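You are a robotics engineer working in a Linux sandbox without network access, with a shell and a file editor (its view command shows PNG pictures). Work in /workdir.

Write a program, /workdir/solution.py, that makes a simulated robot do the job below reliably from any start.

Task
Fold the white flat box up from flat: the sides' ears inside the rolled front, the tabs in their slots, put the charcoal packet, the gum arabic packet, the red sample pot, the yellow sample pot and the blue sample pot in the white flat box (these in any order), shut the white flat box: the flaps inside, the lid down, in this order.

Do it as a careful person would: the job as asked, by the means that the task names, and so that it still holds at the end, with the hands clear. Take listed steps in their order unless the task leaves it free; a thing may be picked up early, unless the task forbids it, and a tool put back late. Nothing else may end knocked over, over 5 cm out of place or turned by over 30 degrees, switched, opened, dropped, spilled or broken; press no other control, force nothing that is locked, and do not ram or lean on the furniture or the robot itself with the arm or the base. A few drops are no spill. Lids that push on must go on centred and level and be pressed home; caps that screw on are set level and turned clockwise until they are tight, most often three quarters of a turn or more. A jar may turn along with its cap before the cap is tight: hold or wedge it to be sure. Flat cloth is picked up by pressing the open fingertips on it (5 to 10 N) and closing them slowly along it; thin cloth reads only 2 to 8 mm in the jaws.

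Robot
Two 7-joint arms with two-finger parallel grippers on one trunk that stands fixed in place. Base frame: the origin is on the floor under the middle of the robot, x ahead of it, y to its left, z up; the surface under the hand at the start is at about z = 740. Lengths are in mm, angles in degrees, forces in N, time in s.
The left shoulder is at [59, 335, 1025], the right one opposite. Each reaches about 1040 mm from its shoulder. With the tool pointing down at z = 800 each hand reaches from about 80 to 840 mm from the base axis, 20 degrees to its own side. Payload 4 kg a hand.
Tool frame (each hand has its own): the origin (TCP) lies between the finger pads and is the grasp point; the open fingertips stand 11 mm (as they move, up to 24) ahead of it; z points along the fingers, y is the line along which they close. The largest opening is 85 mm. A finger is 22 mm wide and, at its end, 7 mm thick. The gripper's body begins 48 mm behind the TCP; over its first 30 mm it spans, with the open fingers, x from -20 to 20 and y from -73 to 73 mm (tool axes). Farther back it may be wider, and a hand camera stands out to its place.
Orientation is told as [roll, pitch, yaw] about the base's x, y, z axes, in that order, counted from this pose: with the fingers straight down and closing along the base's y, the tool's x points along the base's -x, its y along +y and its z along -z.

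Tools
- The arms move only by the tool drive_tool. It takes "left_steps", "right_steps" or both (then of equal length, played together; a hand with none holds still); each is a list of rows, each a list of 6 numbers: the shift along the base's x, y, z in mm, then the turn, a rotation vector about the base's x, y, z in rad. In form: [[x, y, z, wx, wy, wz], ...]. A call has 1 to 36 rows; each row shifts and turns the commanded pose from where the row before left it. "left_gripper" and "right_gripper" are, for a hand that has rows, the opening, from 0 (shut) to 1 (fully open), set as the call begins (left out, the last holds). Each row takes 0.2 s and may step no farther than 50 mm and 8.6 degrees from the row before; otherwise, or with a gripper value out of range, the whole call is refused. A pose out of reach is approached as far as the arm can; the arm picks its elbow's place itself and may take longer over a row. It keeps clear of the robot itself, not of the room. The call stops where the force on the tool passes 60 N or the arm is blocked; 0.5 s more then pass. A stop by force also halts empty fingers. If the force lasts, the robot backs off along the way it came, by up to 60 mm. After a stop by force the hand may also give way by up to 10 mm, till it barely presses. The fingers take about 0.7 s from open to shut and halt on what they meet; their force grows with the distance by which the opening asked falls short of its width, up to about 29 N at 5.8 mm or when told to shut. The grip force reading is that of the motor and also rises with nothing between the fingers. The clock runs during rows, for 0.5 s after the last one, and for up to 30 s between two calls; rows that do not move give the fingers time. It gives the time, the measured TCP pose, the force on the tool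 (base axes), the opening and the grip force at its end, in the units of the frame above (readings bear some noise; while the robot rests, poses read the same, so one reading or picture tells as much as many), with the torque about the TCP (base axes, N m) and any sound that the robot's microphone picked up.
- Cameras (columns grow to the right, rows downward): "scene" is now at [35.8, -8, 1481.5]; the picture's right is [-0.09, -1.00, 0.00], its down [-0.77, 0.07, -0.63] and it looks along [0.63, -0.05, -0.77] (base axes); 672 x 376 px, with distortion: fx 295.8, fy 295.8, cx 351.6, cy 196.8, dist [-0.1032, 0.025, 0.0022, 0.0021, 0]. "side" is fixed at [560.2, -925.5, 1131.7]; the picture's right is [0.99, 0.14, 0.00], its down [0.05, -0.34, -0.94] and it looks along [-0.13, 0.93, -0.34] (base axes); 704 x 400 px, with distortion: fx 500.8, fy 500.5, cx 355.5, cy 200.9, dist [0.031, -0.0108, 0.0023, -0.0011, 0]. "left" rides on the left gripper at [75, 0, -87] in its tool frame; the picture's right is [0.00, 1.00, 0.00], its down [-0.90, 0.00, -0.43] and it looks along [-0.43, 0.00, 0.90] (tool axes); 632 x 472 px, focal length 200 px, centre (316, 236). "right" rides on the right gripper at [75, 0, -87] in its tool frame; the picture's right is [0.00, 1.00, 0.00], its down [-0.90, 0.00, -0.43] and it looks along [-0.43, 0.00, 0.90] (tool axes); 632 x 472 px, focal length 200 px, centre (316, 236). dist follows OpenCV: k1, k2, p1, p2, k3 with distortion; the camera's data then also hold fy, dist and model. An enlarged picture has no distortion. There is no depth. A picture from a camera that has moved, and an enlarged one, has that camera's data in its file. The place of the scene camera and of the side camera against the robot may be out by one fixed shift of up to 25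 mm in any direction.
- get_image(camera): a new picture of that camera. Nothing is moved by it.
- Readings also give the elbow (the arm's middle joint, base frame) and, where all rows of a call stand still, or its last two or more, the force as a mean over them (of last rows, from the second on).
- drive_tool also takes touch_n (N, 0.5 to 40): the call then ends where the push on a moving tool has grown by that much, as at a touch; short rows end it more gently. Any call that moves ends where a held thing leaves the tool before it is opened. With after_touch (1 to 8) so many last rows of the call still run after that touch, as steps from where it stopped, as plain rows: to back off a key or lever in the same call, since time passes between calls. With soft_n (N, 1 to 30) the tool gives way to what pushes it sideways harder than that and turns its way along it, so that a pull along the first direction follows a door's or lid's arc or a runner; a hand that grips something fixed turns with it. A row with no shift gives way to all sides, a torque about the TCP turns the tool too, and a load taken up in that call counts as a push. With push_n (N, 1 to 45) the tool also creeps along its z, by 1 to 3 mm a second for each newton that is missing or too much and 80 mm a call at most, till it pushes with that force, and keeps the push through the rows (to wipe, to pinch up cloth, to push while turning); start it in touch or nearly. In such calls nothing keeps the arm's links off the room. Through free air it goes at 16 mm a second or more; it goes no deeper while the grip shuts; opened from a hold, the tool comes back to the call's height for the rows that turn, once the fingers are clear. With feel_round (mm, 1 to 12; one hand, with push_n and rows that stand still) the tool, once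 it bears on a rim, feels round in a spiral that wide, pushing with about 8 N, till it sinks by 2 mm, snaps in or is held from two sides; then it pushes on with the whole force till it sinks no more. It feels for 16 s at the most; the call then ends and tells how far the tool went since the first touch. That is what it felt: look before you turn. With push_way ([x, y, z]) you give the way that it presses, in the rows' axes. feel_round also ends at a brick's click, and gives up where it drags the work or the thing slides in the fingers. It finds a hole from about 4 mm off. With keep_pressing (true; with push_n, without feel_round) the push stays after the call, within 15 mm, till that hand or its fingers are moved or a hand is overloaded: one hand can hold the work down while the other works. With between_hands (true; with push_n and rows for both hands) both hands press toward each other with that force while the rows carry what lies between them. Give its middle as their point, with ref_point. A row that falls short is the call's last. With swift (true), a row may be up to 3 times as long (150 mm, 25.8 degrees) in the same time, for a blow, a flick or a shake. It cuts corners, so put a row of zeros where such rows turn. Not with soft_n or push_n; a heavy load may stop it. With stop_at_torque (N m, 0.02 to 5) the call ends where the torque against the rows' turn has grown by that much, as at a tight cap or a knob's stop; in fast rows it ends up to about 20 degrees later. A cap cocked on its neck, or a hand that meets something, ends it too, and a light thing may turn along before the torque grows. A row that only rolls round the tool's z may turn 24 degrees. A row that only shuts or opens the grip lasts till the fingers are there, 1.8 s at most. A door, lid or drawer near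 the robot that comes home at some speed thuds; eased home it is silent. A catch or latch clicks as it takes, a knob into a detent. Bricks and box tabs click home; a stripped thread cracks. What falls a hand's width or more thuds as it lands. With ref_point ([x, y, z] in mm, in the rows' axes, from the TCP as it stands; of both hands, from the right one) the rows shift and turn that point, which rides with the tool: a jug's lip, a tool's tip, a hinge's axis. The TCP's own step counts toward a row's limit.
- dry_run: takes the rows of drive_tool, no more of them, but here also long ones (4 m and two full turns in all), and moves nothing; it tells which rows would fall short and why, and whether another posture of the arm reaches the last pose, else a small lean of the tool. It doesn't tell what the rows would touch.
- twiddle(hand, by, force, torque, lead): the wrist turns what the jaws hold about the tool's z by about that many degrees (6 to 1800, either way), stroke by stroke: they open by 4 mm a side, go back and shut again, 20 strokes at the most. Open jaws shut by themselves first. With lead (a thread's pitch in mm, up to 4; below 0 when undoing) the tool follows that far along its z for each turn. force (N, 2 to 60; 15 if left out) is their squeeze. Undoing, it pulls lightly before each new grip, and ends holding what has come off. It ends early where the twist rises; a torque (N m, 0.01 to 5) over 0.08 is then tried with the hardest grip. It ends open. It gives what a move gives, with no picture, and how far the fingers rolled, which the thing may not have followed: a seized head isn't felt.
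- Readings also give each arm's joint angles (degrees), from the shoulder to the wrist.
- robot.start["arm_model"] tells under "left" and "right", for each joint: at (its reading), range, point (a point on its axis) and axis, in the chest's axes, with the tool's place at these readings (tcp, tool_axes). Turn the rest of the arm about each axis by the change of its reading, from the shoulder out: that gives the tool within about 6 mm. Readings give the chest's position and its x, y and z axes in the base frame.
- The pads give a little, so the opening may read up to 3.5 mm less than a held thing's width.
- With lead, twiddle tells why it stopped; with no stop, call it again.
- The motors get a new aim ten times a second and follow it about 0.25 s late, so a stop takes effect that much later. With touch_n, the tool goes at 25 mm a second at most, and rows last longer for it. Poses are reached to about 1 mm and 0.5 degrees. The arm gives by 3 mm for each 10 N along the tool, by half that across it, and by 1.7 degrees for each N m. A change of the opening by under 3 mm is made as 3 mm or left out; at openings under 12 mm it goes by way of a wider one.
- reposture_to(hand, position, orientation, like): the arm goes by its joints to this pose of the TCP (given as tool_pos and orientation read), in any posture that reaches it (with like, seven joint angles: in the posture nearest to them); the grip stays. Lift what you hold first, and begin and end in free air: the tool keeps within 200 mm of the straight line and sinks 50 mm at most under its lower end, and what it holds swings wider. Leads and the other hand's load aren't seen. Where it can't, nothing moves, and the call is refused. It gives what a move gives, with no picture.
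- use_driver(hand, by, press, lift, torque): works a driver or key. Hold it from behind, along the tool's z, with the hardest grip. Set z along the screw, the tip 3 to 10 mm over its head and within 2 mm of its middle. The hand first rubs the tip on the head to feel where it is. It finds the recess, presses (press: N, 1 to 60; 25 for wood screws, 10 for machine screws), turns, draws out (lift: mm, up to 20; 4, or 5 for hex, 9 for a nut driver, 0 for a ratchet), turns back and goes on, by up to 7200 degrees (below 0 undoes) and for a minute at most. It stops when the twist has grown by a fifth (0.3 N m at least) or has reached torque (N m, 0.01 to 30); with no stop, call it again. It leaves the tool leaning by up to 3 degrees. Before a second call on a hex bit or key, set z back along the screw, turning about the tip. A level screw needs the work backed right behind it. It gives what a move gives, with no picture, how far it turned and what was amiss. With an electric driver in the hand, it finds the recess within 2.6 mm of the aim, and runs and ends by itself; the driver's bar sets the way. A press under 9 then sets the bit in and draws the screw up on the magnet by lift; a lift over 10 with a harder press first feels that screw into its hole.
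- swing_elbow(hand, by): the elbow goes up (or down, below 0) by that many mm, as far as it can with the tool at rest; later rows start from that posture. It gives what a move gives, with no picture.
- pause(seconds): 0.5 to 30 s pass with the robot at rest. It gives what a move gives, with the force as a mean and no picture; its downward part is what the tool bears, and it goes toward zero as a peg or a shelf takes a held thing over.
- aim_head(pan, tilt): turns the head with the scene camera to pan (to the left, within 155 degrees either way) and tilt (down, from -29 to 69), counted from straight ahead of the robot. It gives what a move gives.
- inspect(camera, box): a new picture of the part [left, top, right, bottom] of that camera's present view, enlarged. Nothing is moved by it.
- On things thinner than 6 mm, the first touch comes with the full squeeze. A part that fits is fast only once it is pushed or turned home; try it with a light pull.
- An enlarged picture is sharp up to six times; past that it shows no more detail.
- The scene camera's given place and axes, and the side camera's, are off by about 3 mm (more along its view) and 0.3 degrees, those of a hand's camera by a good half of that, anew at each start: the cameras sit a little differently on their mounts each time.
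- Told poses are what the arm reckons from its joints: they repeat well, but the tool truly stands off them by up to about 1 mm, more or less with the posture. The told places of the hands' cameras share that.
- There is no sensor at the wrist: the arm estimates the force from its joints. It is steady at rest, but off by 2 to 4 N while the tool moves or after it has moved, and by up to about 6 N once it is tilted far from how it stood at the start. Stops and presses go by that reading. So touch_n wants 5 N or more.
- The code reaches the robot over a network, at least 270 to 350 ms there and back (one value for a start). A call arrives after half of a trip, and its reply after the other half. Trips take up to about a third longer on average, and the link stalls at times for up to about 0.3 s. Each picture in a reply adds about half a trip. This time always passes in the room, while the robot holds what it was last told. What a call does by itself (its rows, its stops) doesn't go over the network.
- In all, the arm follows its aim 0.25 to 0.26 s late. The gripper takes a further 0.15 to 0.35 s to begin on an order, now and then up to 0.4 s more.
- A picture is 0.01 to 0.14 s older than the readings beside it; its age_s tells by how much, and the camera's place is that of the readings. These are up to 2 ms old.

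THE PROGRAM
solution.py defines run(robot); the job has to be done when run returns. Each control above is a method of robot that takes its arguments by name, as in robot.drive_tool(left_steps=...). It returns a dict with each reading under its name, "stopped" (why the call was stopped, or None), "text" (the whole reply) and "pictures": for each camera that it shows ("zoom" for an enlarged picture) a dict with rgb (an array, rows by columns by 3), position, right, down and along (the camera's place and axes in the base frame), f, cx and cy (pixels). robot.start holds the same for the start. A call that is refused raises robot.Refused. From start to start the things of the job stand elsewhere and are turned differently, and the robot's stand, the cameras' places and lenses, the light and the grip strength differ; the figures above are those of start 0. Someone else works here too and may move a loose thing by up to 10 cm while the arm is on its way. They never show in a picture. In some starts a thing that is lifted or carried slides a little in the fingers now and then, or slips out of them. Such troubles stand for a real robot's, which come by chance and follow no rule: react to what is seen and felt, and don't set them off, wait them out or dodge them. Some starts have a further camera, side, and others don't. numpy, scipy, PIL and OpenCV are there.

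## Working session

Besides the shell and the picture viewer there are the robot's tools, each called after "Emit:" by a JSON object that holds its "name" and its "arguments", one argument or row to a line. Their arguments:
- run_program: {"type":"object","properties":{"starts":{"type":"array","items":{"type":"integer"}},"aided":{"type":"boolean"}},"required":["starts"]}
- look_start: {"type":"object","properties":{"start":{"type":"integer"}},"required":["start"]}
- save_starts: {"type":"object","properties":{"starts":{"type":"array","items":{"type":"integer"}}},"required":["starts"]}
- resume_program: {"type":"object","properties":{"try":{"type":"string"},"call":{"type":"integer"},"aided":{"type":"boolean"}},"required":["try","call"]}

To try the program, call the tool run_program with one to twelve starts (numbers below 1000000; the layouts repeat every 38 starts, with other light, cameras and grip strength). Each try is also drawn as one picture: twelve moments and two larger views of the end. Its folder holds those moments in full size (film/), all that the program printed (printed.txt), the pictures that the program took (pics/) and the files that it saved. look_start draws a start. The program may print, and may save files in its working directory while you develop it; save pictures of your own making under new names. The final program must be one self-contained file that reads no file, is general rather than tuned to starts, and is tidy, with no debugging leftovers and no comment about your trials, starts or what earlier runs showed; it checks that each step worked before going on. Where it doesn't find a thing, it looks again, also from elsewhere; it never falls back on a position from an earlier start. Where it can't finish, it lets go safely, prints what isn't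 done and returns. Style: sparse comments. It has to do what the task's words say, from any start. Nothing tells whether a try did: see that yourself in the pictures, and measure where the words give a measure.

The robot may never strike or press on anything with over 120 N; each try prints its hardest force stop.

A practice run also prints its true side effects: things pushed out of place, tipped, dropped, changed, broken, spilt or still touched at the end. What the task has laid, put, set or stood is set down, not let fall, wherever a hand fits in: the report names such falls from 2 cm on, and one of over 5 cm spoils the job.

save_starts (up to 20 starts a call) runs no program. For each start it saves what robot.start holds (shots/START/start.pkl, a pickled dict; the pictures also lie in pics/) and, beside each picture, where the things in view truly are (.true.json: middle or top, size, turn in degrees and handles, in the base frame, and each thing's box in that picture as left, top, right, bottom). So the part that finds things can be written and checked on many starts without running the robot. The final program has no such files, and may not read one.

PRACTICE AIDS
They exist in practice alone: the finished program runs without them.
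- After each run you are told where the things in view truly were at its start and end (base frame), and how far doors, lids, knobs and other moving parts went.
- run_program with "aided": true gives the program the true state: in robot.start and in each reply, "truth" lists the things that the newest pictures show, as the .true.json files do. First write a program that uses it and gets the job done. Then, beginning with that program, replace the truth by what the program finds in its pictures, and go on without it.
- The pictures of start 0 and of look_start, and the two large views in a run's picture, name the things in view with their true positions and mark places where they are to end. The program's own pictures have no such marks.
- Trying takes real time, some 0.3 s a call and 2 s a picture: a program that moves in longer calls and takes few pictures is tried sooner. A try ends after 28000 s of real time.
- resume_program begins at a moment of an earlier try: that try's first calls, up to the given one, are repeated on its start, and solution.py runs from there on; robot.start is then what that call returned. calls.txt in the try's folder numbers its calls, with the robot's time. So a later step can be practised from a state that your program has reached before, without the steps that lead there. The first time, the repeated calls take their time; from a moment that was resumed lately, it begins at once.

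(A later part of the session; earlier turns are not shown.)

Emit:
{"name": "run_program", "arguments": {
  "starts": [41,64,57,38,39,40,42,43],
  "aided": true
}}

```text
start 41: the program ran to its end; ended at 624 s after 314 calls; force stops 0; side effects: none; picture: runs/058_start41/film.png
truly, at the start (base frame, mm): white flat box middle [593.0, 87.0, 741.0], turned -154.0 degrees; charcoal packet middle [620.0, -310.0, 757.0], turned -89.0 degrees; white flat box inside top [593.0, 85.0, 743.0], turned -154.0 degrees; gum arabic packet middle [515.0, -312.0, 758.0], turned -89.0 degrees; sample pot middle [667.0, 434.0, 763.0], turned -76.0 degrees; sample pot middle [589.0, 414.0, 763.0], turned -76.0 degrees; sample pot middle [511.0, 395.0, 763.0], turned -76.0 degrees; white flat box inner wall middle [523.0, 231.0, 741.0], turned to -0.0 degrees (shut 90.0, open 0.0); white flat box wall top middle [536.0, 205.0, 741.0], turned to -0.0 degrees (shut 90.0, open 0.0); jar board middle [589.0, 414.0, 744.0], turned -76.0 degrees; white flat box front wall middle [548.0, 179.0, 741.0], turned to -0.0 degrees (shut 90.0, open 0.0); white flat box left front ear middle [651.0, 229.0, 741.0], turned to -0.0 degrees (shut 90.0, open 0.0); white flat box right front ear middle [445.0, 130.0, 741.0], turned to -0.0 degrees (shut 90.0, open 0.0); white flat box right side middle [489.0, 37.0, 741.0], turned to 0.0 degrees (shut 90.0, open 0.0); white flat box right back ear middle [534.0, -54.0, 741.0], turned to 0.0 degrees (shut 90.0, open 0.0); white flat box left side middle [696.0, 137.0, 741.0], turned to 0.0 degrees (shut 90.0, open 0.0)
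truly, at the end (base frame, mm): white flat box middle [537.0, 109.0, 741.0], turned 178.0 degrees; charcoal packet middle [512.0, 133.0, 752.0], turned -2.0 degrees; white flat box inside top [537.0, 107.0, 743.0], turned 178.0 degrees; gum arabic packet middle [579.0, 75.0, 753.0], turned -93.0 degrees; sample pot middle [530.0, 83.0, 758.0], turned -84.0 degrees; sample pot middle [593.0, 132.0, 758.0], turned -87.0 degrees; sample pot middle [480.0, 85.0, 758.0], turned -86.0 degrees; jar board middle [589.0, 414.0, 744.0], turned -76.0 degrees; white flat box wall top middle [540.0, 183.0, 793.0], turned to 82.8 degrees (shut 90.0, open 0.0); white flat box front wall middle [540.0, 186.0, 767.0], turned to 89.5 degrees (shut 90.0, open 0.0); white flat box inner wall middle [540.0, 179.0, 768.0], turned to 96.4 degrees (shut 90.0, open 0.0); white flat box lid flap middle [540.0, 174.0, 765.0], turned to 90.7 degrees (shut 90.0, open 0.0); white flat box right front ear middle [480.0, 185.0, 767.0], turned to 89.6 degrees (shut 90.0, open 0.0); white flat box left front ear middle [600.0, 180.0, 767.0], turned to 89.6 degrees (shut 90.0, open 0.0); white flat box back wall middle [534.0, 33.0, 767.0], turned to 90.5 degrees (shut 90.0, open 0.0); white flat box lid middle [537.0, 104.0, 789.0], turned to 92.2 degrees (shut 90.0, open 0.0)
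truly, parts that move: white flat box inner wall turns from 90 (shut) to 0 (open) degrees: -0 at the start, -1.3 to 107.8 on the way, 96.4 at the end; white flat box wall top turns from 90 (shut) to 0 (open) degrees: -0 at the start, -0 to 120.5 on the way, 82.8 at the end; white flat box front wall turns from 90 (shut) to 0 (open) degrees: -0 at the start, -0 to 90.9 on the way, 89.5 at the end; white flat box left front ear turns from 90 (shut) to 0 (open) degrees: -0 at the start, -55.1 to 158.6 on the way, 89.6 at the end; white flat box right front ear turns from 90 (shut) to 0 (open) degrees: -0 at the start, -43.6 to 159.5 on the way, 89.6 at the end; white flat box right side turns from 90 (shut) to 0 (open) degrees: 0 at the start, 0 to 151.8 on the way, 88.8 at the end; white flat box right back ear turns from 90 (shut) to 0 (open) degrees: 0 at the start, -43.5 to 160.6 on the way, 87.1 at the end; white flat box left side turns from 90 (shut) to 0 (open) degrees: 0 at the start, 0 to 155.1 on the way, 89.3 at the end
   stop 232 stopped in row 16 (right hand): the force on the tool changed by as much as was asked; the commanded pose now 
The box is folded, packed and shut.

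start 64: the program ran to its end; ended at 679 s after 337 calls; force stops 0; side effects: none; picture: runs/058_start64/film.png
truly, at the start (base frame, mm): white flat box middle [659.0, 89.0, 741.0], turned -169.0 degrees; charcoal packet middle [689.0, -302.0, 757.0], turned -96.0 degrees; white flat box inside top [660.0, 87.0, 743.0], turned -169.0 degrees; gum arabic packet middle [584.0, -292.0, 758.0], turned -96.0 degrees; sample pot middle [747.0, 416.0, 763.0], turned -88.0 degrees; sample pot middle [667.0, 413.0, 763.0], turned -88.0 degrees; sample pot middle [587.0, 410.0, 763.0], turned -88.0 degrees; white flat box right lid wing middle [594.0, -130.0, 741.0], turned to 0.0 degrees (shut 90.0, open 0.0); white flat box right back ear middle [566.0, -33.0, 741.0], turned to 0.0 degrees (shut 90.0, open 0.0); goods board middle [634.0, -297.0, 744.0], turned -96.0 degrees; white flat box lid middle [696.0, -107.0, 741.0], turned to 0.0 degrees (shut 90.0, open 0.0); white flat box lid flap middle [713.0, -198.0, 741.0], turned to 0.0 degrees (shut 90.0, open 0.0); white flat box back wall middle [678.0, -12.0, 741.0], turned to -0.0 degrees (shut 90.0, open 0.0); jar board middle [667.0, 413.0, 744.0], turned -88.0 degrees; white flat box right side middle [547.0, 67.0, 741.0], turned to 0.0 degrees (shut 90.0, open 0.0); white flat box inner wall middle [630.0, 245.0, 741.0], turned to -0.0 degrees (shut 90.0, open 0.0)
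truly, at the end (base frame, mm): white flat box middle [561.0, 103.0, 741.0], turned -162.0 degrees; charcoal packet middle [528.0, 121.0, 752.0], turned 18.0 degrees; white flat box inside top [561.0, 102.0, 743.0], turned -162.0 degrees; gum arabic packet middle [610.0, 85.0, 753.0], turned -73.0 degrees; sample pot middle [562.0, 79.0, 758.0], turned -77.0 degrees; sample pot middle [604.0, 147.0, 758.0], turned -77.0 degrees; sample pot middle [515.0, 63.0, 758.0], turned -79.0 degrees; white flat box wall top middle [539.0, 173.0, 792.0], turned to 94.1 degrees (shut 90.0, open 0.0); white flat box front wall middle [538.0, 176.0, 767.0], turned to 89.5 degrees (shut 90.0, open 0.0); white flat box inner wall middle [540.0, 170.0, 767.0], turned to 85.1 degrees (shut 90.0, open 0.0); white flat box lid flap middle [541.0, 165.0, 765.0], turned to 90.3 degrees (shut 90.0, open 0.0); white flat box left front ear middle [596.0, 191.0, 767.0], turned to 89.6 degrees (shut 90.0, open 0.0); white flat box right front ear middle [482.0, 155.0, 767.0], turned to 89.6 degrees (shut 90.0, open 0.0); jar board middle [667.0, 413.0, 744.0], turned -88.0 degrees; white flat box back wall middle [584.0, 30.0, 767.0], turned to 90.1 degrees (shut 90.0, open 0.0); white flat box lid middle [562.0, 98.0, 789.0], turned to 92.6 degrees (shut 90.0, open 0.0)
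truly, parts that move: white flat box right lid wing turns from 90 (shut) to 0 (open) degrees: 0 at the start, 0 to 103.4 on the way, 87.9 at the end; white flat box right back ear turns from 90 (shut) to 0 (open) degrees: 0 at the start, -56.5 to 159.2 on the way, 86.5 at the end; white flat box lid turns from 90 (shut) to 0 (open) degrees: 0 at the start, -0.9 to 92.7 on the way, 92.6 at the end; white flat box lid flap turns from 90 (shut) to 0 (open) degrees: 0 at the start, 0 to 170.7 on the way, 90.3 at the end; white flat box back wall turns from 90 (shut) to 0 (open) degrees: -0 at the start, -2.2 to 90.5 on the way, 90.1 at the end; white flat box right side turns from 90 (shut) to 0 (open) degrees: 0 at the start, 0 to 155.3 on the way, 89.7 at the end; white flat box inner wall turns from 90 (shut) to 0 (open) degrees: -0 at the start, -0.2 to 109.2 on the way, 85.1 at the end; white flat box right front ear turns from 90 (shut) to 0 (open) degrees: -0 at the start, -56.5 to 159.7 on the way, 89.6 at the end
The box is folded, packed and shut.

start 57: the program ran to its end; ended at 645 s after 331 calls; force stops 0; side effects: none; picture: runs/058_start57/film.png
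truly, at the start (base frame, mm): white flat box middle [646.0, 153.0, 741.0], turned 154.0 degrees; charcoal packet middle [693.0, -307.0, 757.0], turned -88.0 degrees; white flat box inside top [645.0, 151.0, 743.0], turned 154.0 degrees; gum arabic packet middle [588.0, -311.0, 758.0], turned -88.0 degrees; sample pot middle [743.0, 431.0, 763.0], turned -91.0 degrees; sample pot middle [663.0, 432.0, 763.0], turned -91.0 degrees; sample pot middle [583.0, 432.0, 763.0], turned -91.0 degrees; white flat box right lid wing middle [463.0, 17.0, 741.0], turned to 0.0 degrees (shut 90.0, open 0.0); white flat box right side middle [543.0, 203.0, 741.0], turned to 0.0 degrees (shut 90.0, open 0.0); white flat box right front ear middle [588.0, 295.0, 741.0], turned to -0.0 degrees (shut 90.0, open 0.0); white flat box lid flap middle [517.0, -109.0, 741.0], turned to 0.0 degrees (shut 90.0, open 0.0); white flat box lid middle [558.0, -26.0, 741.0], turned to 0.0 degrees (shut 90.0, open 0.0); white flat box right back ear middle [498.0, 112.0, 741.0], turned to 0.0 degrees (shut 90.0, open 0.0); white flat box back wall middle [600.0, 61.0, 741.0], turned to -0.0 degrees (shut 90.0, open 0.0); white flat box front wall middle [691.0, 244.0, 741.0], turned to -0.0 degrees (shut 90.0, open 0.0); jar board middle [663.0, 432.0, 744.0], turned -91.0 degrees
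truly, at the end (base frame, mm): white flat box middle [565.0, 93.0, 741.0], turned -165.0 degrees; charcoal packet middle [533.0, 109.0, 752.0], turned 15.0 degrees; white flat box inside top [565.0, 91.0, 743.0], turned -165.0 degrees; gum arabic packet middle [614.0, 73.0, 753.0], turned -75.0 degrees; sample pot middle [565.0, 67.0, 758.0], turned -84.0 degrees; sample pot middle [612.0, 131.0, 758.0], turned -84.0 degrees; sample pot middle [518.0, 53.0, 758.0], turned -86.0 degrees; white flat box wall top middle [546.0, 164.0, 793.0], turned to 82.5 degrees (shut 90.0, open 0.0); white flat box front wall middle [545.0, 167.0, 767.0], turned to 89.5 degrees (shut 90.0, open 0.0); white flat box inner wall middle [547.0, 160.0, 768.0], turned to 96.6 degrees (shut 90.0, open 0.0); white flat box lid flap middle [548.0, 156.0, 765.0], turned to 89.4 degrees (shut 90.0, open 0.0); white flat box right front ear middle [488.0, 148.0, 767.0], turned to 89.6 degrees (shut 90.0, open 0.0); white flat box left front ear middle [604.0, 179.0, 767.0], turned to 89.6 degrees (shut 90.0, open 0.0); white flat box back wall middle [584.0, 19.0, 767.0], turned to 90.5 degrees (shut 90.0, open 0.0); jar board middle [663.0, 432.0, 744.0], turned -91.0 degrees; white flat box lid middle [566.0, 88.0, 789.0], turned to 92.2 degrees (shut 90.0, open 0.0)
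truly, parts that move: white flat box right lid wing turns from 90 (shut) to 0 (open) degrees: 0 at the start, 0 to 101 on the way, 87.9 at the end; white flat box right side turns from 90 (shut) to 0 (open) degrees: 0 at the start, 0 to 152.4 on the way, 88.8 at the end; white flat box right front ear turns from 90 (shut) to 0 (open) degrees: -0 at the start, -46.9 to 159.1 on the way, 89.6 at the end; white flat box lid flap turns from 90 (shut) to 0 (open) degrees: 0 at the start, 0 to 168.1 on the way, 89.4 at the end; white flat box lid turns from 90 (shut) to 0 (open) degrees: 0 at the start, -2.6 to 92.2 on the way, 92.2 at the end; white flat box right back ear turns from 90 (shut) to 0 (open) degrees: 0 at the start, -46.8 to 161.6 on the way, 88.5 at the end; white flat box back wall turns from 90 (shut) to 0 (open) degrees: -0 at the start, -0.6 to 90.5 on the way, 90.5 at the end; white flat box front wall turns from 90 (shut) to 0 (open) degrees: -0 at the start, -0 to 91.2 on the way, 89.5 at the end
The box is folded, packed and shut.

start 38: the program ran to its end; ended at 614 s after 316 calls; force stops 0; side effects: none; picture: runs/058_start38/film.png
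truly, at the start (base frame, mm): white flat box middle [619.0, -5.0, 741.0], turned 179.0 degrees; charcoal packet middle [639.0, -393.0, 757.0], turned -88.0 degrees; white flat box inside top [619.0, -6.0, 743.0], turned 179.0 degrees; gum arabic packet middle [534.0, -397.0, 758.0], turned -88.0 degrees; sample pot middle [728.0, 302.0, 763.0], turned -82.0 degrees; sample pot middle [649.0, 291.0, 763.0], turned -82.0 degrees; sample pot middle [570.0, 280.0, 763.0], turned -82.0 degrees; white flat box right lid wing middle [510.0, -204.0, 741.0], turned to 0.0 degrees (shut 90.0, open 0.0); white flat box lid middle [614.0, -204.0, 741.0], turned to 0.0 degrees (shut 90.0, open 0.0); white flat box right back ear middle [502.0, -104.0, 741.0], turned to 0.0 degrees (shut 90.0, open 0.0); white flat box lid flap middle [611.0, -296.0, 741.0], turned to 0.0 degrees (shut 90.0, open 0.0); white flat box right front ear middle [507.0, 101.0, 741.0], turned to -0.0 degrees (shut 90.0, open 0.0); white flat box inner wall middle [622.0, 155.0, 741.0], turned to -0.0 degrees (shut 90.0, open 0.0); white flat box back wall middle [616.0, -107.0, 741.0], turned to -0.0 degrees (shut 90.0, open 0.0); goods board middle [584.0, -395.0, 744.0], turned -88.0 degrees; white flat box wall top middle [622.0, 126.0, 741.0], turned to -0.0 degrees (shut 90.0, open 0.0)
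truly, at the end (base frame, mm): white flat box middle [538.0, 7.0, 741.0], turned -174.0 degrees; charcoal packet middle [508.0, 30.0, 752.0], turned 7.0 degrees; white flat box inside top [538.0, 6.0, 743.0], turned -174.0 degrees; gum arabic packet middle [584.0, -20.0, 753.0], turned -84.0 degrees; sample pot middle [535.0, -18.0, 758.0], turned -73.0 degrees; sample pot middle [591.0, 38.0, 758.0], turned -71.0 degrees; sample pot middle [487.0, -25.0, 758.0], turned -70.0 degrees; white flat box wall top middle [530.0, 80.0, 792.0], turned to 93.3 degrees (shut 90.0, open 0.0); white flat box front wall middle [530.0, 84.0, 767.0], turned to 89.5 degrees (shut 90.0, open 0.0); white flat box inner wall middle [531.0, 77.0, 767.0], turned to 85.9 degrees (shut 90.0, open 0.0); white flat box lid flap middle [531.0, 73.0, 765.0], turned to 89.9 degrees (shut 90.0, open 0.0); white flat box right front ear middle [471.0, 74.0, 767.0], turned to 89.6 degrees (shut 90.0, open 0.0); white flat box left front ear middle [590.0, 86.0, 767.0], turned to 89.6 degrees (shut 90.0, open 0.0); jar board middle [649.0, 291.0, 744.0], turned -82.0 degrees; white flat box back wall middle [546.0, -69.0, 767.0], turned to 90.5 degrees (shut 90.0, open 0.0); white flat box lid middle [539.0, 3.0, 789.0], turned to 92.2 degrees (shut 90.0, open 0.0)
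truly, parts that move: white flat box right lid wing turns from 90 (shut) to 0 (open) degrees: 0 at the start, 0 to 102.1 on the way, 87.9 at the end; white flat box lid turns from 90 (shut) to 0 (open) degrees: 0 at the start, -0.7 to 92.2 on the way, 92.2 at the end; white flat box right back ear turns from 90 (shut) to 0 (open) degrees: 0 at the start, -74.3 to 160.1 on the way, 86.4 at the end; white flat box lid flap turns from 90 (shut) to 0 (open) degrees: 0 at the start, 0 to 169.4 on the way, 89.9 at the end; white flat box right front ear turns from 90 (shut) to 0 (open) degrees: -0 at the start, -74.4 to 159.2 on the way, 89.6 at the end; white flat box inner wall turns from 90 (shut) to 0 (open) degrees: -0 at the start, -1.3 to 109.2 on the way, 85.9 at the end; white flat box back wall turns from 90 (shut) to 0 (open) degrees: -0 at the start, -1.3 to 90.5 on the way, 90.5 at the end; white flat box wall top turns from 90 (shut) to 0 (open) degrees: -0 at the start, -0 to 114.9 on the way, 93.3 at the end
   stop 234 stopped in row 16 (right hand): the force on the tool changed by as much as was asked; the commanded pose now 
The box is folded, packed and shut.

start 39: the program ran to its end; ended at 627 s after 321 calls; force stops 0; side effects: none; picture: runs/058_start39/film.png
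truly, at the start (base frame, mm): white flat box middle [621.0, 90.0, 741.0], turned 168.0 degrees; charcoal packet middle [663.0, -300.0, 757.0], turned -82.0 degrees; white flat box inside top [620.0, 89.0, 743.0], turned 168.0 degrees; gum arabic packet middle [559.0, -313.0, 758.0], turned -82.0 degrees; sample pot middle [707.0, 441.0, 763.0], turned -72.0 degrees; sample pot middle [631.0, 417.0, 763.0], turned -72.0 degrees; sample pot middle [554.0, 392.0, 763.0], turned -72.0 degrees; white flat box lid middle [580.0, -105.0, 741.0], turned to 0.0 degrees (shut 90.0, open 0.0); white flat box lid flap middle [561.0, -195.0, 741.0], turned to 0.0 degrees (shut 90.0, open 0.0); white flat box right lid wing middle [478.0, -87.0, 741.0], turned to 0.0 degrees (shut 90.0, open 0.0); jar board middle [631.0, 417.0, 744.0], turned -72.0 degrees; white flat box right front ear middle [529.0, 214.0, 741.0], turned to -0.0 degrees (shut 90.0, open 0.0); white flat box back wall middle [600.0, -10.0, 741.0], turned to -0.0 degrees (shut 90.0, open 0.0); white flat box right back ear middle [488.0, 14.0, 741.0], turned to 0.0 degrees (shut 90.0, open 0.0); white flat box left lid wing middle [681.0, -129.0, 741.0], turned to 0.0 degrees (shut 90.0, open 0.0); white flat box inner wall middle [653.0, 246.0, 741.0], turned to -0.0 degrees (shut 90.0, open 0.0)
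truly, at the end (base frame, mm): white flat box middle [511.0, 96.0, 741.0], turned -168.0 degrees; charcoal packet middle [481.0, 116.0, 752.0], turned 12.0 degrees; white flat box inside top [511.0, 94.0, 743.0], turned -168.0 degrees; gum arabic packet middle [560.0, 73.0, 753.0], turned -78.0 degrees; sample pot middle [509.0, 69.0, 758.0], turned -70.0 degrees; sample pot middle [559.0, 132.0, 758.0], turned -69.0 degrees; sample pot middle [462.0, 59.0, 758.0], turned -68.0 degrees; white flat box wall top middle [495.0, 167.0, 793.0], turned to 83.2 degrees (shut 90.0, open 0.0); white flat box front wall middle [495.0, 171.0, 767.0], turned to 89.5 degrees (shut 90.0, open 0.0); white flat box inner wall middle [496.0, 164.0, 768.0], turned to 95.9 degrees (shut 90.0, open 0.0); white flat box lid flap middle [497.0, 160.0, 765.0], turned to 89.9 degrees (shut 90.0, open 0.0); white flat box left front ear middle [554.0, 180.0, 767.0], turned to 89.6 degrees (shut 90.0, open 0.0); white flat box right front ear middle [437.0, 155.0, 767.0], turned to 89.6 degrees (shut 90.0, open 0.0); jar board middle [631.0, 416.0, 744.0], turned -72.0 degrees; white flat box back wall middle [526.0, 21.0, 767.0], turned to 90.5 degrees (shut 90.0, open 0.0); white flat box lid middle [512.0, 91.0, 789.0], turned to 92.2 degrees (shut 90.0, open 0.0)
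truly, parts that move: white flat box lid turns from 90 (shut) to 0 (open) degrees: 0 at the start, -1.1 to 92.2 on the way, 92.2 at the end; white flat box lid flap turns from 90 (shut) to 0 (open) degrees: 0 at the start, 0 to 169.2 on the way, 89.9 at the end; white flat box right lid wing turns from 90 (shut) to 0 (open) degrees: 0 at the start, 0 to 103.3 on the way, 87.9 at the end; white flat box right front ear turns from 90 (shut) to 0 (open) degrees: -0 at the start, -57.9 to 158.5 on the way, 89.6 at the end; white flat box back wall turns from 90 (shut) to 0 (open) degrees: -0 at the start, -0.5 to 90.5 on the way, 90.5 at the end; white flat box right back ear turns from 90 (shut) to 0 (open) degrees: 0 at the start, -57.9 to 159.3 on the way, 86.4 at the end; white flat box left lid wing turns from 90 (shut) to 0 (open) degrees: 0 at the start, 0 to 172 on the way, 91.5 at the end; white flat box inner wall turns from 90 (shut) to 0 (open) degrees: -0 at the start, -1.2 to 108.6 on the way, 95.9 at the end
The box is folded, packed and shut.

start 40: the program ran to its end; ended at 623 s after 318 calls; force stops 0; side effects: none; picture: runs/058_start40/film.png
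truly, at the start (base frame, mm): white flat box middle [531.0, -18.0, 741.0], turned 177.0 degrees; charcoal packet middle [529.0, -405.0, 757.0], turned -85.0 degrees; white flat box inside top [530.0, -19.0, 743.0], turned 177.0 degrees; gum arabic packet middle [424.0, -414.0, 758.0], turned -85.0 degrees; sample pot middle [581.0, 272.0, 763.0], turned -117.0 degrees; sample pot middle [509.0, 308.0, 763.0], turned -117.0 degrees; sample pot middle [438.0, 344.0, 763.0], turned -117.0 degrees; white flat box back wall middle [526.0, -120.0, 741.0], turned to -0.0 degrees (shut 90.0, open 0.0); white flat box lid middle [522.0, -217.0, 741.0], turned to 0.0 degrees (shut 90.0, open 0.0); jar board middle [509.0, 308.0, 744.0], turned -117.0 degrees; white flat box right lid wing middle [418.0, -215.0, 741.0], turned to 0.0 degrees (shut 90.0, open 0.0); white flat box right back ear middle [412.0, -114.0, 741.0], turned to 0.0 degrees (shut 90.0, open 0.0); white flat box left lid wing middle [625.0, -225.0, 741.0], turned to 0.0 degrees (shut 90.0, open 0.0); white flat box left back ear middle [640.0, -124.0, 741.0], turned to 0.0 degrees (shut 90.0, open 0.0); white flat box inner wall middle [538.0, 142.0, 741.0], turned to -0.0 degrees (shut 90.0, open 0.0); white flat box lid flap middle [518.0, -309.0, 741.0], turned to 0.0 degrees (shut 90.0, open 0.0)
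truly, at the end (base frame, mm): white flat box middle [522.0, 15.0, 741.0], turned 178.0 degrees; charcoal packet middle [498.0, 42.0, 752.0], turned -1.0 degrees; white flat box inside top [522.0, 13.0, 743.0], turned 178.0 degrees; gum arabic packet middle [564.0, -17.0, 753.0], turned -92.0 degrees; sample pot middle [517.0, -9.0, 758.0], turned -111.0 degrees; sample pot middle [578.0, 39.0, 758.0], turned -114.0 degrees; sample pot middle [467.0, -9.0, 758.0], turned -120.0 degrees; jar board middle [509.0, 308.0, 744.0], turned -117.0 degrees; white flat box wall top middle [524.0, 88.0, 793.0], turned to 82.6 degrees (shut 90.0, open 0.0); white flat box front wall middle [524.0, 92.0, 767.0], turned to 89.5 degrees (shut 90.0, open 0.0); white flat box inner wall middle [524.0, 84.0, 768.0], turned to 96.6 degrees (shut 90.0, open 0.0); white flat box lid flap middle [524.0, 80.0, 765.0], turned to 90.8 degrees (shut 90.0, open 0.0); white flat box left front ear middle [584.0, 86.0, 767.0], turned to 89.6 degrees (shut 90.0, open 0.0); white flat box right front ear middle [464.0, 90.0, 767.0], turned to 89.6 degrees (shut 90.0, open 0.0); white flat box back wall middle [520.0, -62.0, 767.0], turned to 90.5 degrees (shut 90.0, open 0.0); white flat box lid middle [522.0, 10.0, 789.0], turned to 92.2 degrees (shut 90.0, open 0.0)
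truly, parts that move: white flat box back wall turns from 90 (shut) to 0 (open) degrees: -0 at the start, -0.5 to 90.5 on the way, 90.5 at the end; white flat box lid turns from 90 (shut) to 0 (open) degrees: 0 at the start, -0.6 to 92.2 on the way, 92.2 at the end; white flat box right lid wing turns from 90 (shut) to 0 (open) degrees: 0 at the start, 0 to 99.5 on the way, 87.9 at the end; white flat box right back ear turns from 90 (shut) to 0 (open) degrees: 0 at the start, -49.3 to 160 on the way, 86.4 at the end; white flat box left lid wing turns from 90 (shut) to 0 (open) degrees: 0 at the start, 0 to 172 on the way, 91.7 at the end; white flat box left back ear turns from 90 (shut) to 0 (open) degrees: 0 at the start, -52.7 to 160 on the way, 90 at the end; white flat box inner wall turns from 90 (shut) to 0 (open) degrees: -0 at the start, -0.3 to 107.6 on the way, 96.6 at the end; white flat box lid flap turns from 90 (shut) to 0 (open) degrees: 0 at the start, 0 to 171.5 on the way, 90.8 at the end
The box is folded, packed and shut.

start 42: the program ran to its end; ended at 612 s after 318 calls; force stops 0; side effects: none; picture: runs/058_start42/film.png
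truly, at the start (base frame, mm): white flat box middle [617.0, 33.0, 741.0], turned 178.0 degrees; charcoal packet middle [618.0, -368.0, 757.0], turned -53.0 degrees; white flat box inside top [617.0, 32.0, 743.0], turned 178.0 degrees; gum arabic packet middle [534.0, -431.0, 758.0], turned -53.0 degrees; sample pot middle [696.0, 368.0, 763.0], turned -85.0 degrees; sample pot middle [616.0, 361.0, 763.0], turned -85.0 degrees; sample pot middle [537.0, 355.0, 763.0], turned -85.0 degrees; jar board middle [616.0, 361.0, 744.0], turned -85.0 degrees; white flat box right front ear middle [506.0, 140.0, 741.0], turned to -0.0 degrees (shut 90.0, open 0.0); white flat box inner wall middle [622.0, 193.0, 741.0], turned to -0.0 degrees (shut 90.0, open 0.0); white flat box wall top middle [621.0, 165.0, 741.0], turned to -0.0 degrees (shut 90.0, open 0.0); white flat box right lid wing middle [506.0, -165.0, 741.0], turned to 0.0 degrees (shut 90.0, open 0.0); white flat box front wall middle [620.0, 136.0, 741.0], turned to -0.0 degrees (shut 90.0, open 0.0); white flat box lid flap middle [607.0, -258.0, 741.0], turned to 0.0 degrees (shut 90.0, open 0.0); white flat box lid middle [610.0, -166.0, 741.0], turned to 0.0 degrees (shut 90.0, open 0.0); white flat box right back ear middle [499.0, -64.0, 741.0], turned to 0.0 degrees (shut 90.0, open 0.0)
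truly, at the end (base frame, mm): white flat box middle [547.0, 66.0, 741.0], turned -174.0 degrees; charcoal packet middle [518.0, 88.0, 752.0], turned 6.0 degrees; white flat box inside top [547.0, 64.0, 743.0], turned -174.0 degrees; gum arabic packet middle [593.0, 39.0, 753.0], turned -84.0 degrees; sample pot middle [545.0, 40.0, 758.0], turned -75.0 degrees; sample pot middle [601.0, 95.0, 758.0], turned -82.0 degrees; sample pot middle [495.0, 34.0, 758.0], turned -82.0 degrees; white flat box wall top middle [539.0, 139.0, 793.0], turned to 82.2 degrees (shut 90.0, open 0.0); jar board middle [617.0, 361.0, 744.0], turned -85.0 degrees; white flat box front wall middle [539.0, 142.0, 767.0], turned to 89.5 degrees (shut 90.0, open 0.0); white flat box inner wall middle [540.0, 135.0, 768.0], turned to 96.9 degrees (shut 90.0, open 0.0); white flat box lid flap middle [540.0, 131.0, 765.0], turned to 90.6 degrees (shut 90.0, open 0.0); white flat box left front ear middle [599.0, 145.0, 767.0], turned to 89.6 degrees (shut 90.0, open 0.0); white flat box right front ear middle [480.0, 133.0, 767.0], turned to 89.6 degrees (shut 90.0, open 0.0); white flat box back wall middle [555.0, -10.0, 767.0], turned to 90.5 degrees (shut 90.0, open 0.0); white flat box lid middle [547.0, 61.0, 789.0], turned to 92.2 degrees (shut 90.0, open 0.0)
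truly, parts that move: white flat box right front ear turns from 90 (shut) to 0 (open) degrees: -0 at the start, -43.4 to 159.4 on the way, 89.6 at the end; white flat box inner wall turns from 90 (shut) to 0 (open) degrees: -0 at the start, -1.3 to 108.2 on the way, 96.9 at the end; white flat box wall top turns from 90 (shut) to 0 (open) degrees: -0 at the start, -0 to 121.1 on the way, 82.2 at the end; white flat box right lid wing turns from 90 (shut) to 0 (open) degrees: 0 at the start, 0 to 101.5 on the way, 87.9 at the end; white flat box front wall turns from 90 (shut) to 0 (open) degrees: -0 at the start, -0 to 91.3 on the way, 89.5 at the end; white flat box lid flap turns from 90 (shut) to 0 (open) degrees: 0 at the start, 0 to 171 on the way, 90.6 at the end; white flat box lid turns from 90 (shut) to 0 (open) degrees: 0 at the start, -0.6 to 92.2 on the way, 92.2 at the end; white flat box right back ear turns from 90 (shut) to 0 (open) degrees: 0 at the start, -43.4 to 158.4 on the way, 85.8 at the end
   stop 265 stopped in row 16 (left hand): the force on the tool changed by as much as was asked; the commanded pose now l
The box is folded, packed and shut.

start 43: the program ran to its end; ended at 621 s after 324 calls; force stops 0; side effects: none; picture: runs/058_start43/film.png
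truly, at the start (base frame, mm): white flat box middle [583.0, -3.0, 741.0], turned 175.0 degrees; charcoal packet middle [609.0, -417.0, 757.0], turned -99.0 degrees; white flat box inside top [583.0, -5.0, 743.0], turned 175.0 degrees; gum arabic packet middle [505.0, -401.0, 758.0], turned -99.0 degrees; sample pot middle [684.0, 295.0, 763.0], turned -85.0 degrees; sample pot middle [604.0, 289.0, 763.0], turned -85.0 degrees; sample pot middle [524.0, 282.0, 763.0], turned -85.0 degrees; white flat box right front ear middle [477.0, 108.0, 741.0], turned to -0.0 degrees (shut 90.0, open 0.0); white flat box inner wall middle [596.0, 156.0, 741.0], turned to -0.0 degrees (shut 90.0, open 0.0); white flat box wall top middle [594.0, 128.0, 741.0], turned to -0.0 degrees (shut 90.0, open 0.0); white flat box front wall middle [591.0, 99.0, 741.0], turned to -0.0 degrees (shut 90.0, open 0.0); jar board middle [604.0, 289.0, 744.0], turned -85.0 degrees; white flat box right side middle [469.0, 6.0, 741.0], turned to 0.0 degrees (shut 90.0, open 0.0); white flat box right back ear middle [461.0, -95.0, 741.0], turned to 0.0 degrees (shut 90.0, open 0.0); white flat box right lid wing middle [463.0, -197.0, 741.0], turned to 0.0 degrees (shut 90.0, open 0.0); white flat box left front ear middle [705.0, 90.0, 741.0], turned to -0.0 degrees (shut 90.0, open 0.0)
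truly, at the end (base frame, mm): white flat box middle [540.0, 20.0, 741.0], turned 179.0 degrees; charcoal packet middle [517.0, 46.0, 752.0], turned -1.0 degrees; white flat box inside top [540.0, 19.0, 743.0], turned 179.0 degrees; gum arabic packet middle [584.0, -14.0, 753.0], turned -91.0 degrees; sample pot middle [533.0, -6.0, 758.0], turned -82.0 degrees; sample pot middle [595.0, 44.0, 758.0], turned -81.0 degrees; sample pot middle [483.0, -5.0, 758.0], turned -79.0 degrees; jar board middle [604.0, 289.0, 744.0], turned -85.0 degrees; white flat box wall top middle [541.0, 94.0, 792.0], turned to 93.0 degrees (shut 90.0, open 0.0); white flat box front wall middle [541.0, 97.0, 767.0], turned to 89.5 degrees (shut 90.0, open 0.0); white flat box inner wall middle [541.0, 90.0, 767.0], turned to 86.2 degrees (shut 90.0, open 0.0); white flat box lid flap middle [541.0, 86.0, 765.0], turned to 91.1 degrees (shut 90.0, open 0.0); white flat box left front ear middle [601.0, 93.0, 767.0], turned to 89.6 degrees (shut 90.0, open 0.0); white flat box right front ear middle [481.0, 95.0, 767.0], turned to 89.6 degrees (shut 90.0, open 0.0); white flat box back wall middle [539.0, -56.0, 767.0], turned to 90.5 degrees (shut 90.0, open 0.0); white flat box right back ear middle [478.0, -52.0, 767.0], turned to 90.0 degrees (shut 90.0, open 0.0)
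truly, parts that move: white flat box right front ear turns from 90 (shut) to 0 (open) degrees: -0 at the start, -44.4 to 159.2 on the way, 89.6 at the end; white flat box inner wall turns from 90 (shut) to 0 (open) degrees: -0 at the start, -1.3 to 109.8 on the way, 86.2 at the end; white flat box wall top turns from 90 (shut) to 0 (open) degrees: -0 at the start, -0 to 113.6 on the way, 93 at the end; white flat box front wall turns from 90 (shut) to 0 (open) degrees: -0 at the start, -0 to 91.1 on the way, 89.5 at the end; white flat box right side turns from 90 (shut) to 0 (open) degrees: 0 at the start, 0 to 152 on the way, 89.5 at the end; white flat box right back ear turns from 90 (shut) to 0 (open) degrees: 0 at the start, -44.3 to 159.1 on the way, 90 at the end; white flat box right lid wing turns from 90 (shut) to 0 (open) degrees: 0 at the start, 0 to 102.6 on the way, 87.9 at the end; white flat box left front ear turns from 90 (shut) to 0 (open) degrees: -0 at the start, -50 to 159.5 on the way, 89.6 at the end
   stop 229 stopped in row 10 (right hand): the force on the tool changed by as much as was asked; the commanded pose now 
   FAILED ATTEMPT 230 put the gum arabic packet in the box
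The box is folded, packed and shut.
```

```bash
cd /workdir; for s in 41 64 57 38 39 40 42 43; do echo "== $s"; grep -h "heard\|pry off\|MOVED\|FAILED\|reach\|short" runs/058_start$s/dev.txt | cut -c1-110 | tr '\n' ';' | sed 's/  */ /g'; echo; done; grep -B8 -A14 "stop 229" runs/058_start43/dev.txt | cut -c1-120
```

```text
== 41
 pry off -3.2 tries 1; pry off -4.6 tries 1; pry off 0.9 tries 2; ! 122 heard: click, click; pry off -3.2 tries 1; pry off -3.0 tries 1; pry off -1.8 tries 1;
== 64
 pry off -6.1 tries 1; pry off -3.3 tries 1; pry off 0.3 tries 1; ! 130 heard: click, click; pry off -2.8 tries 1; pry off -4.8 tries 1; pry off -1.7 tries 1;
== 57
 pry off -2.8 tries 1; pry off -3.6 tries 1; pry off 2.2 tries 1; ! 126 heard: click, click; ! 147 right hand out of reach, approached as far as the arm can: row 4 (row 4: joint 4 at its end (1 is at ; pry off -2.5 tries 1; pry off -2.6 tries 1; pry off -2.6 tries 1;
== 38
 pry off -2.6 tries 1; pry off -2.5 tries 1; pry off 1.1 tries 1; ! 127 heard: click, click; pry off -4.0 tries 1; pry off -2.7 tries 1; pry off -0.5 tries 1;
== 39
 pry off -2.3 tries 1; pry off -5.2 tries 1; pry off 1.7 tries 1; ! 129 heard: click, click; pry off -4.5 tries 1; pry off -3.6 tries 1; pry off -2.2 tries 1;
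== 40
 pry off -2.2 tries 1; pry off -5.0 tries 1; pry off -1.7 tries 1; ! 125 heard: click, click; pry off -2.7 tries 1; pry off -4.7 tries 1; pry off 0.5 tries 1;
== 42
 pry off -2.3 tries 1; pry off -4.4 tries 1; pry off 2.1 tries 1; ! 126 heard: click, click; pry off -2.9 tries 1; pry off -2.1 tries 1; pry off -1.4 tries 1;
== 43
 pry off -2.6 tries 1; pry off -3.0 tries 1; pry off 1.9 tries 1; ! 126 heard: click, click; pry off -3.3 tries 1; pry off -3.2 tries 1; pry off -2.1 tries 1; FAILED ATTEMPT 230 put the gum arabic packet in the box;
   flap 92 (true 91)
[220 t417] shift the box (536 18 -1) front=90 top=93 inner=86 flap=91 Ns=90 Nw=52 Nfe=90 Nbe=86 Fs=90 Fw=91 Ffe=90 Fbe=9
[223 t421] put the gum arabic packet in the box (536 18 -1) front=90 top=93 inner=86 flap=91 Ns=90 Nw=52 Nfe=90 Nbe=86 F
   look 224 (535.4 18.3 -1.6) err (-0.6 0.3 -0.6) share 0.88 0.1s
     #225 r e(-0 0 -0) F(1 2 -1) w63.1 front=90 top=93 inner=86 flap=91 Nw=52 Fw=91
   sight 226 gum arabic packet shift 1.5 (503.9 -400.5 80.9) err (-1.1 0.5) yaw -99.0 foot 8.0
     #227 r e(0 0 -0) F(0 2 -1) w63.1 front=90 top=93 inner=86 flap=91 Nw=52 Fw=91
   footing 8.0 
   stop 229 stopped in row 10 (right hand): the force on the tool changed by as much as was asked; the commanded pose no
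     #229 r e(1 -0 8) F(-2 1 1) w63.1 front=90 top=93 inner=86 flap=91 Nw=52 Fw=91
     #230 r e(-0 0 -0) F(0 1 -2) w63.1 front=90 top=93 inner=86 flap=91 Nw=52 Ffe=90
   FAILED ATTEMPT 230 put the gum arabic packet in the box
   look 231 (535.3 18.5 -1.5) err (-0.7 0.5 -0.5) share 0.84 0.1s
     #232 r e(-1 1 -1) F(0 1 -2) w63.1 front=90 top=93 inner=86 flap=91 Nw=52 Fw=91
   sight 233 gum arabic packet shift 45.8 (549.7 -400.9 80.3) err (-0.3 0.1) yaw -100.0 foot 8.0
     #234 r e(-0 1 -0) F(0 1 -2) w63.1 front=90 top=93 inner=86 flap=91 Nw=52 Fw=91
   sight 235 gum arabic packet shift 1.0 (548.7 -400.8 80.1) err (-1.3 0.2) yaw -100.0 foot 8.0
     #236 r e(-1 -0 -1) F(1 1 0) w63.1 front=90 top=93 inner=86 flap=91 Nw=52 Fw=91
   footing 8.0 
     #238 r e(1 0 0) F(1 1 -1) w63.1 front=90 top=93 inner=86 flap=91 Nw=52 Fw=91
     #239 r e(1 0 0) F(0 2 -1) w40.1 front=90 top=93 inner=86 flap=91 Nw=52 Fw=91
     held 240 gum arabic packet (0.4 -0.6 19.9) -100.0 w40.1
     #240 r e(1 0 1) F(1 1 -2) w40.1 front=90 top=93 inner=86 flap=91 Fw=91 Ffe=90
```

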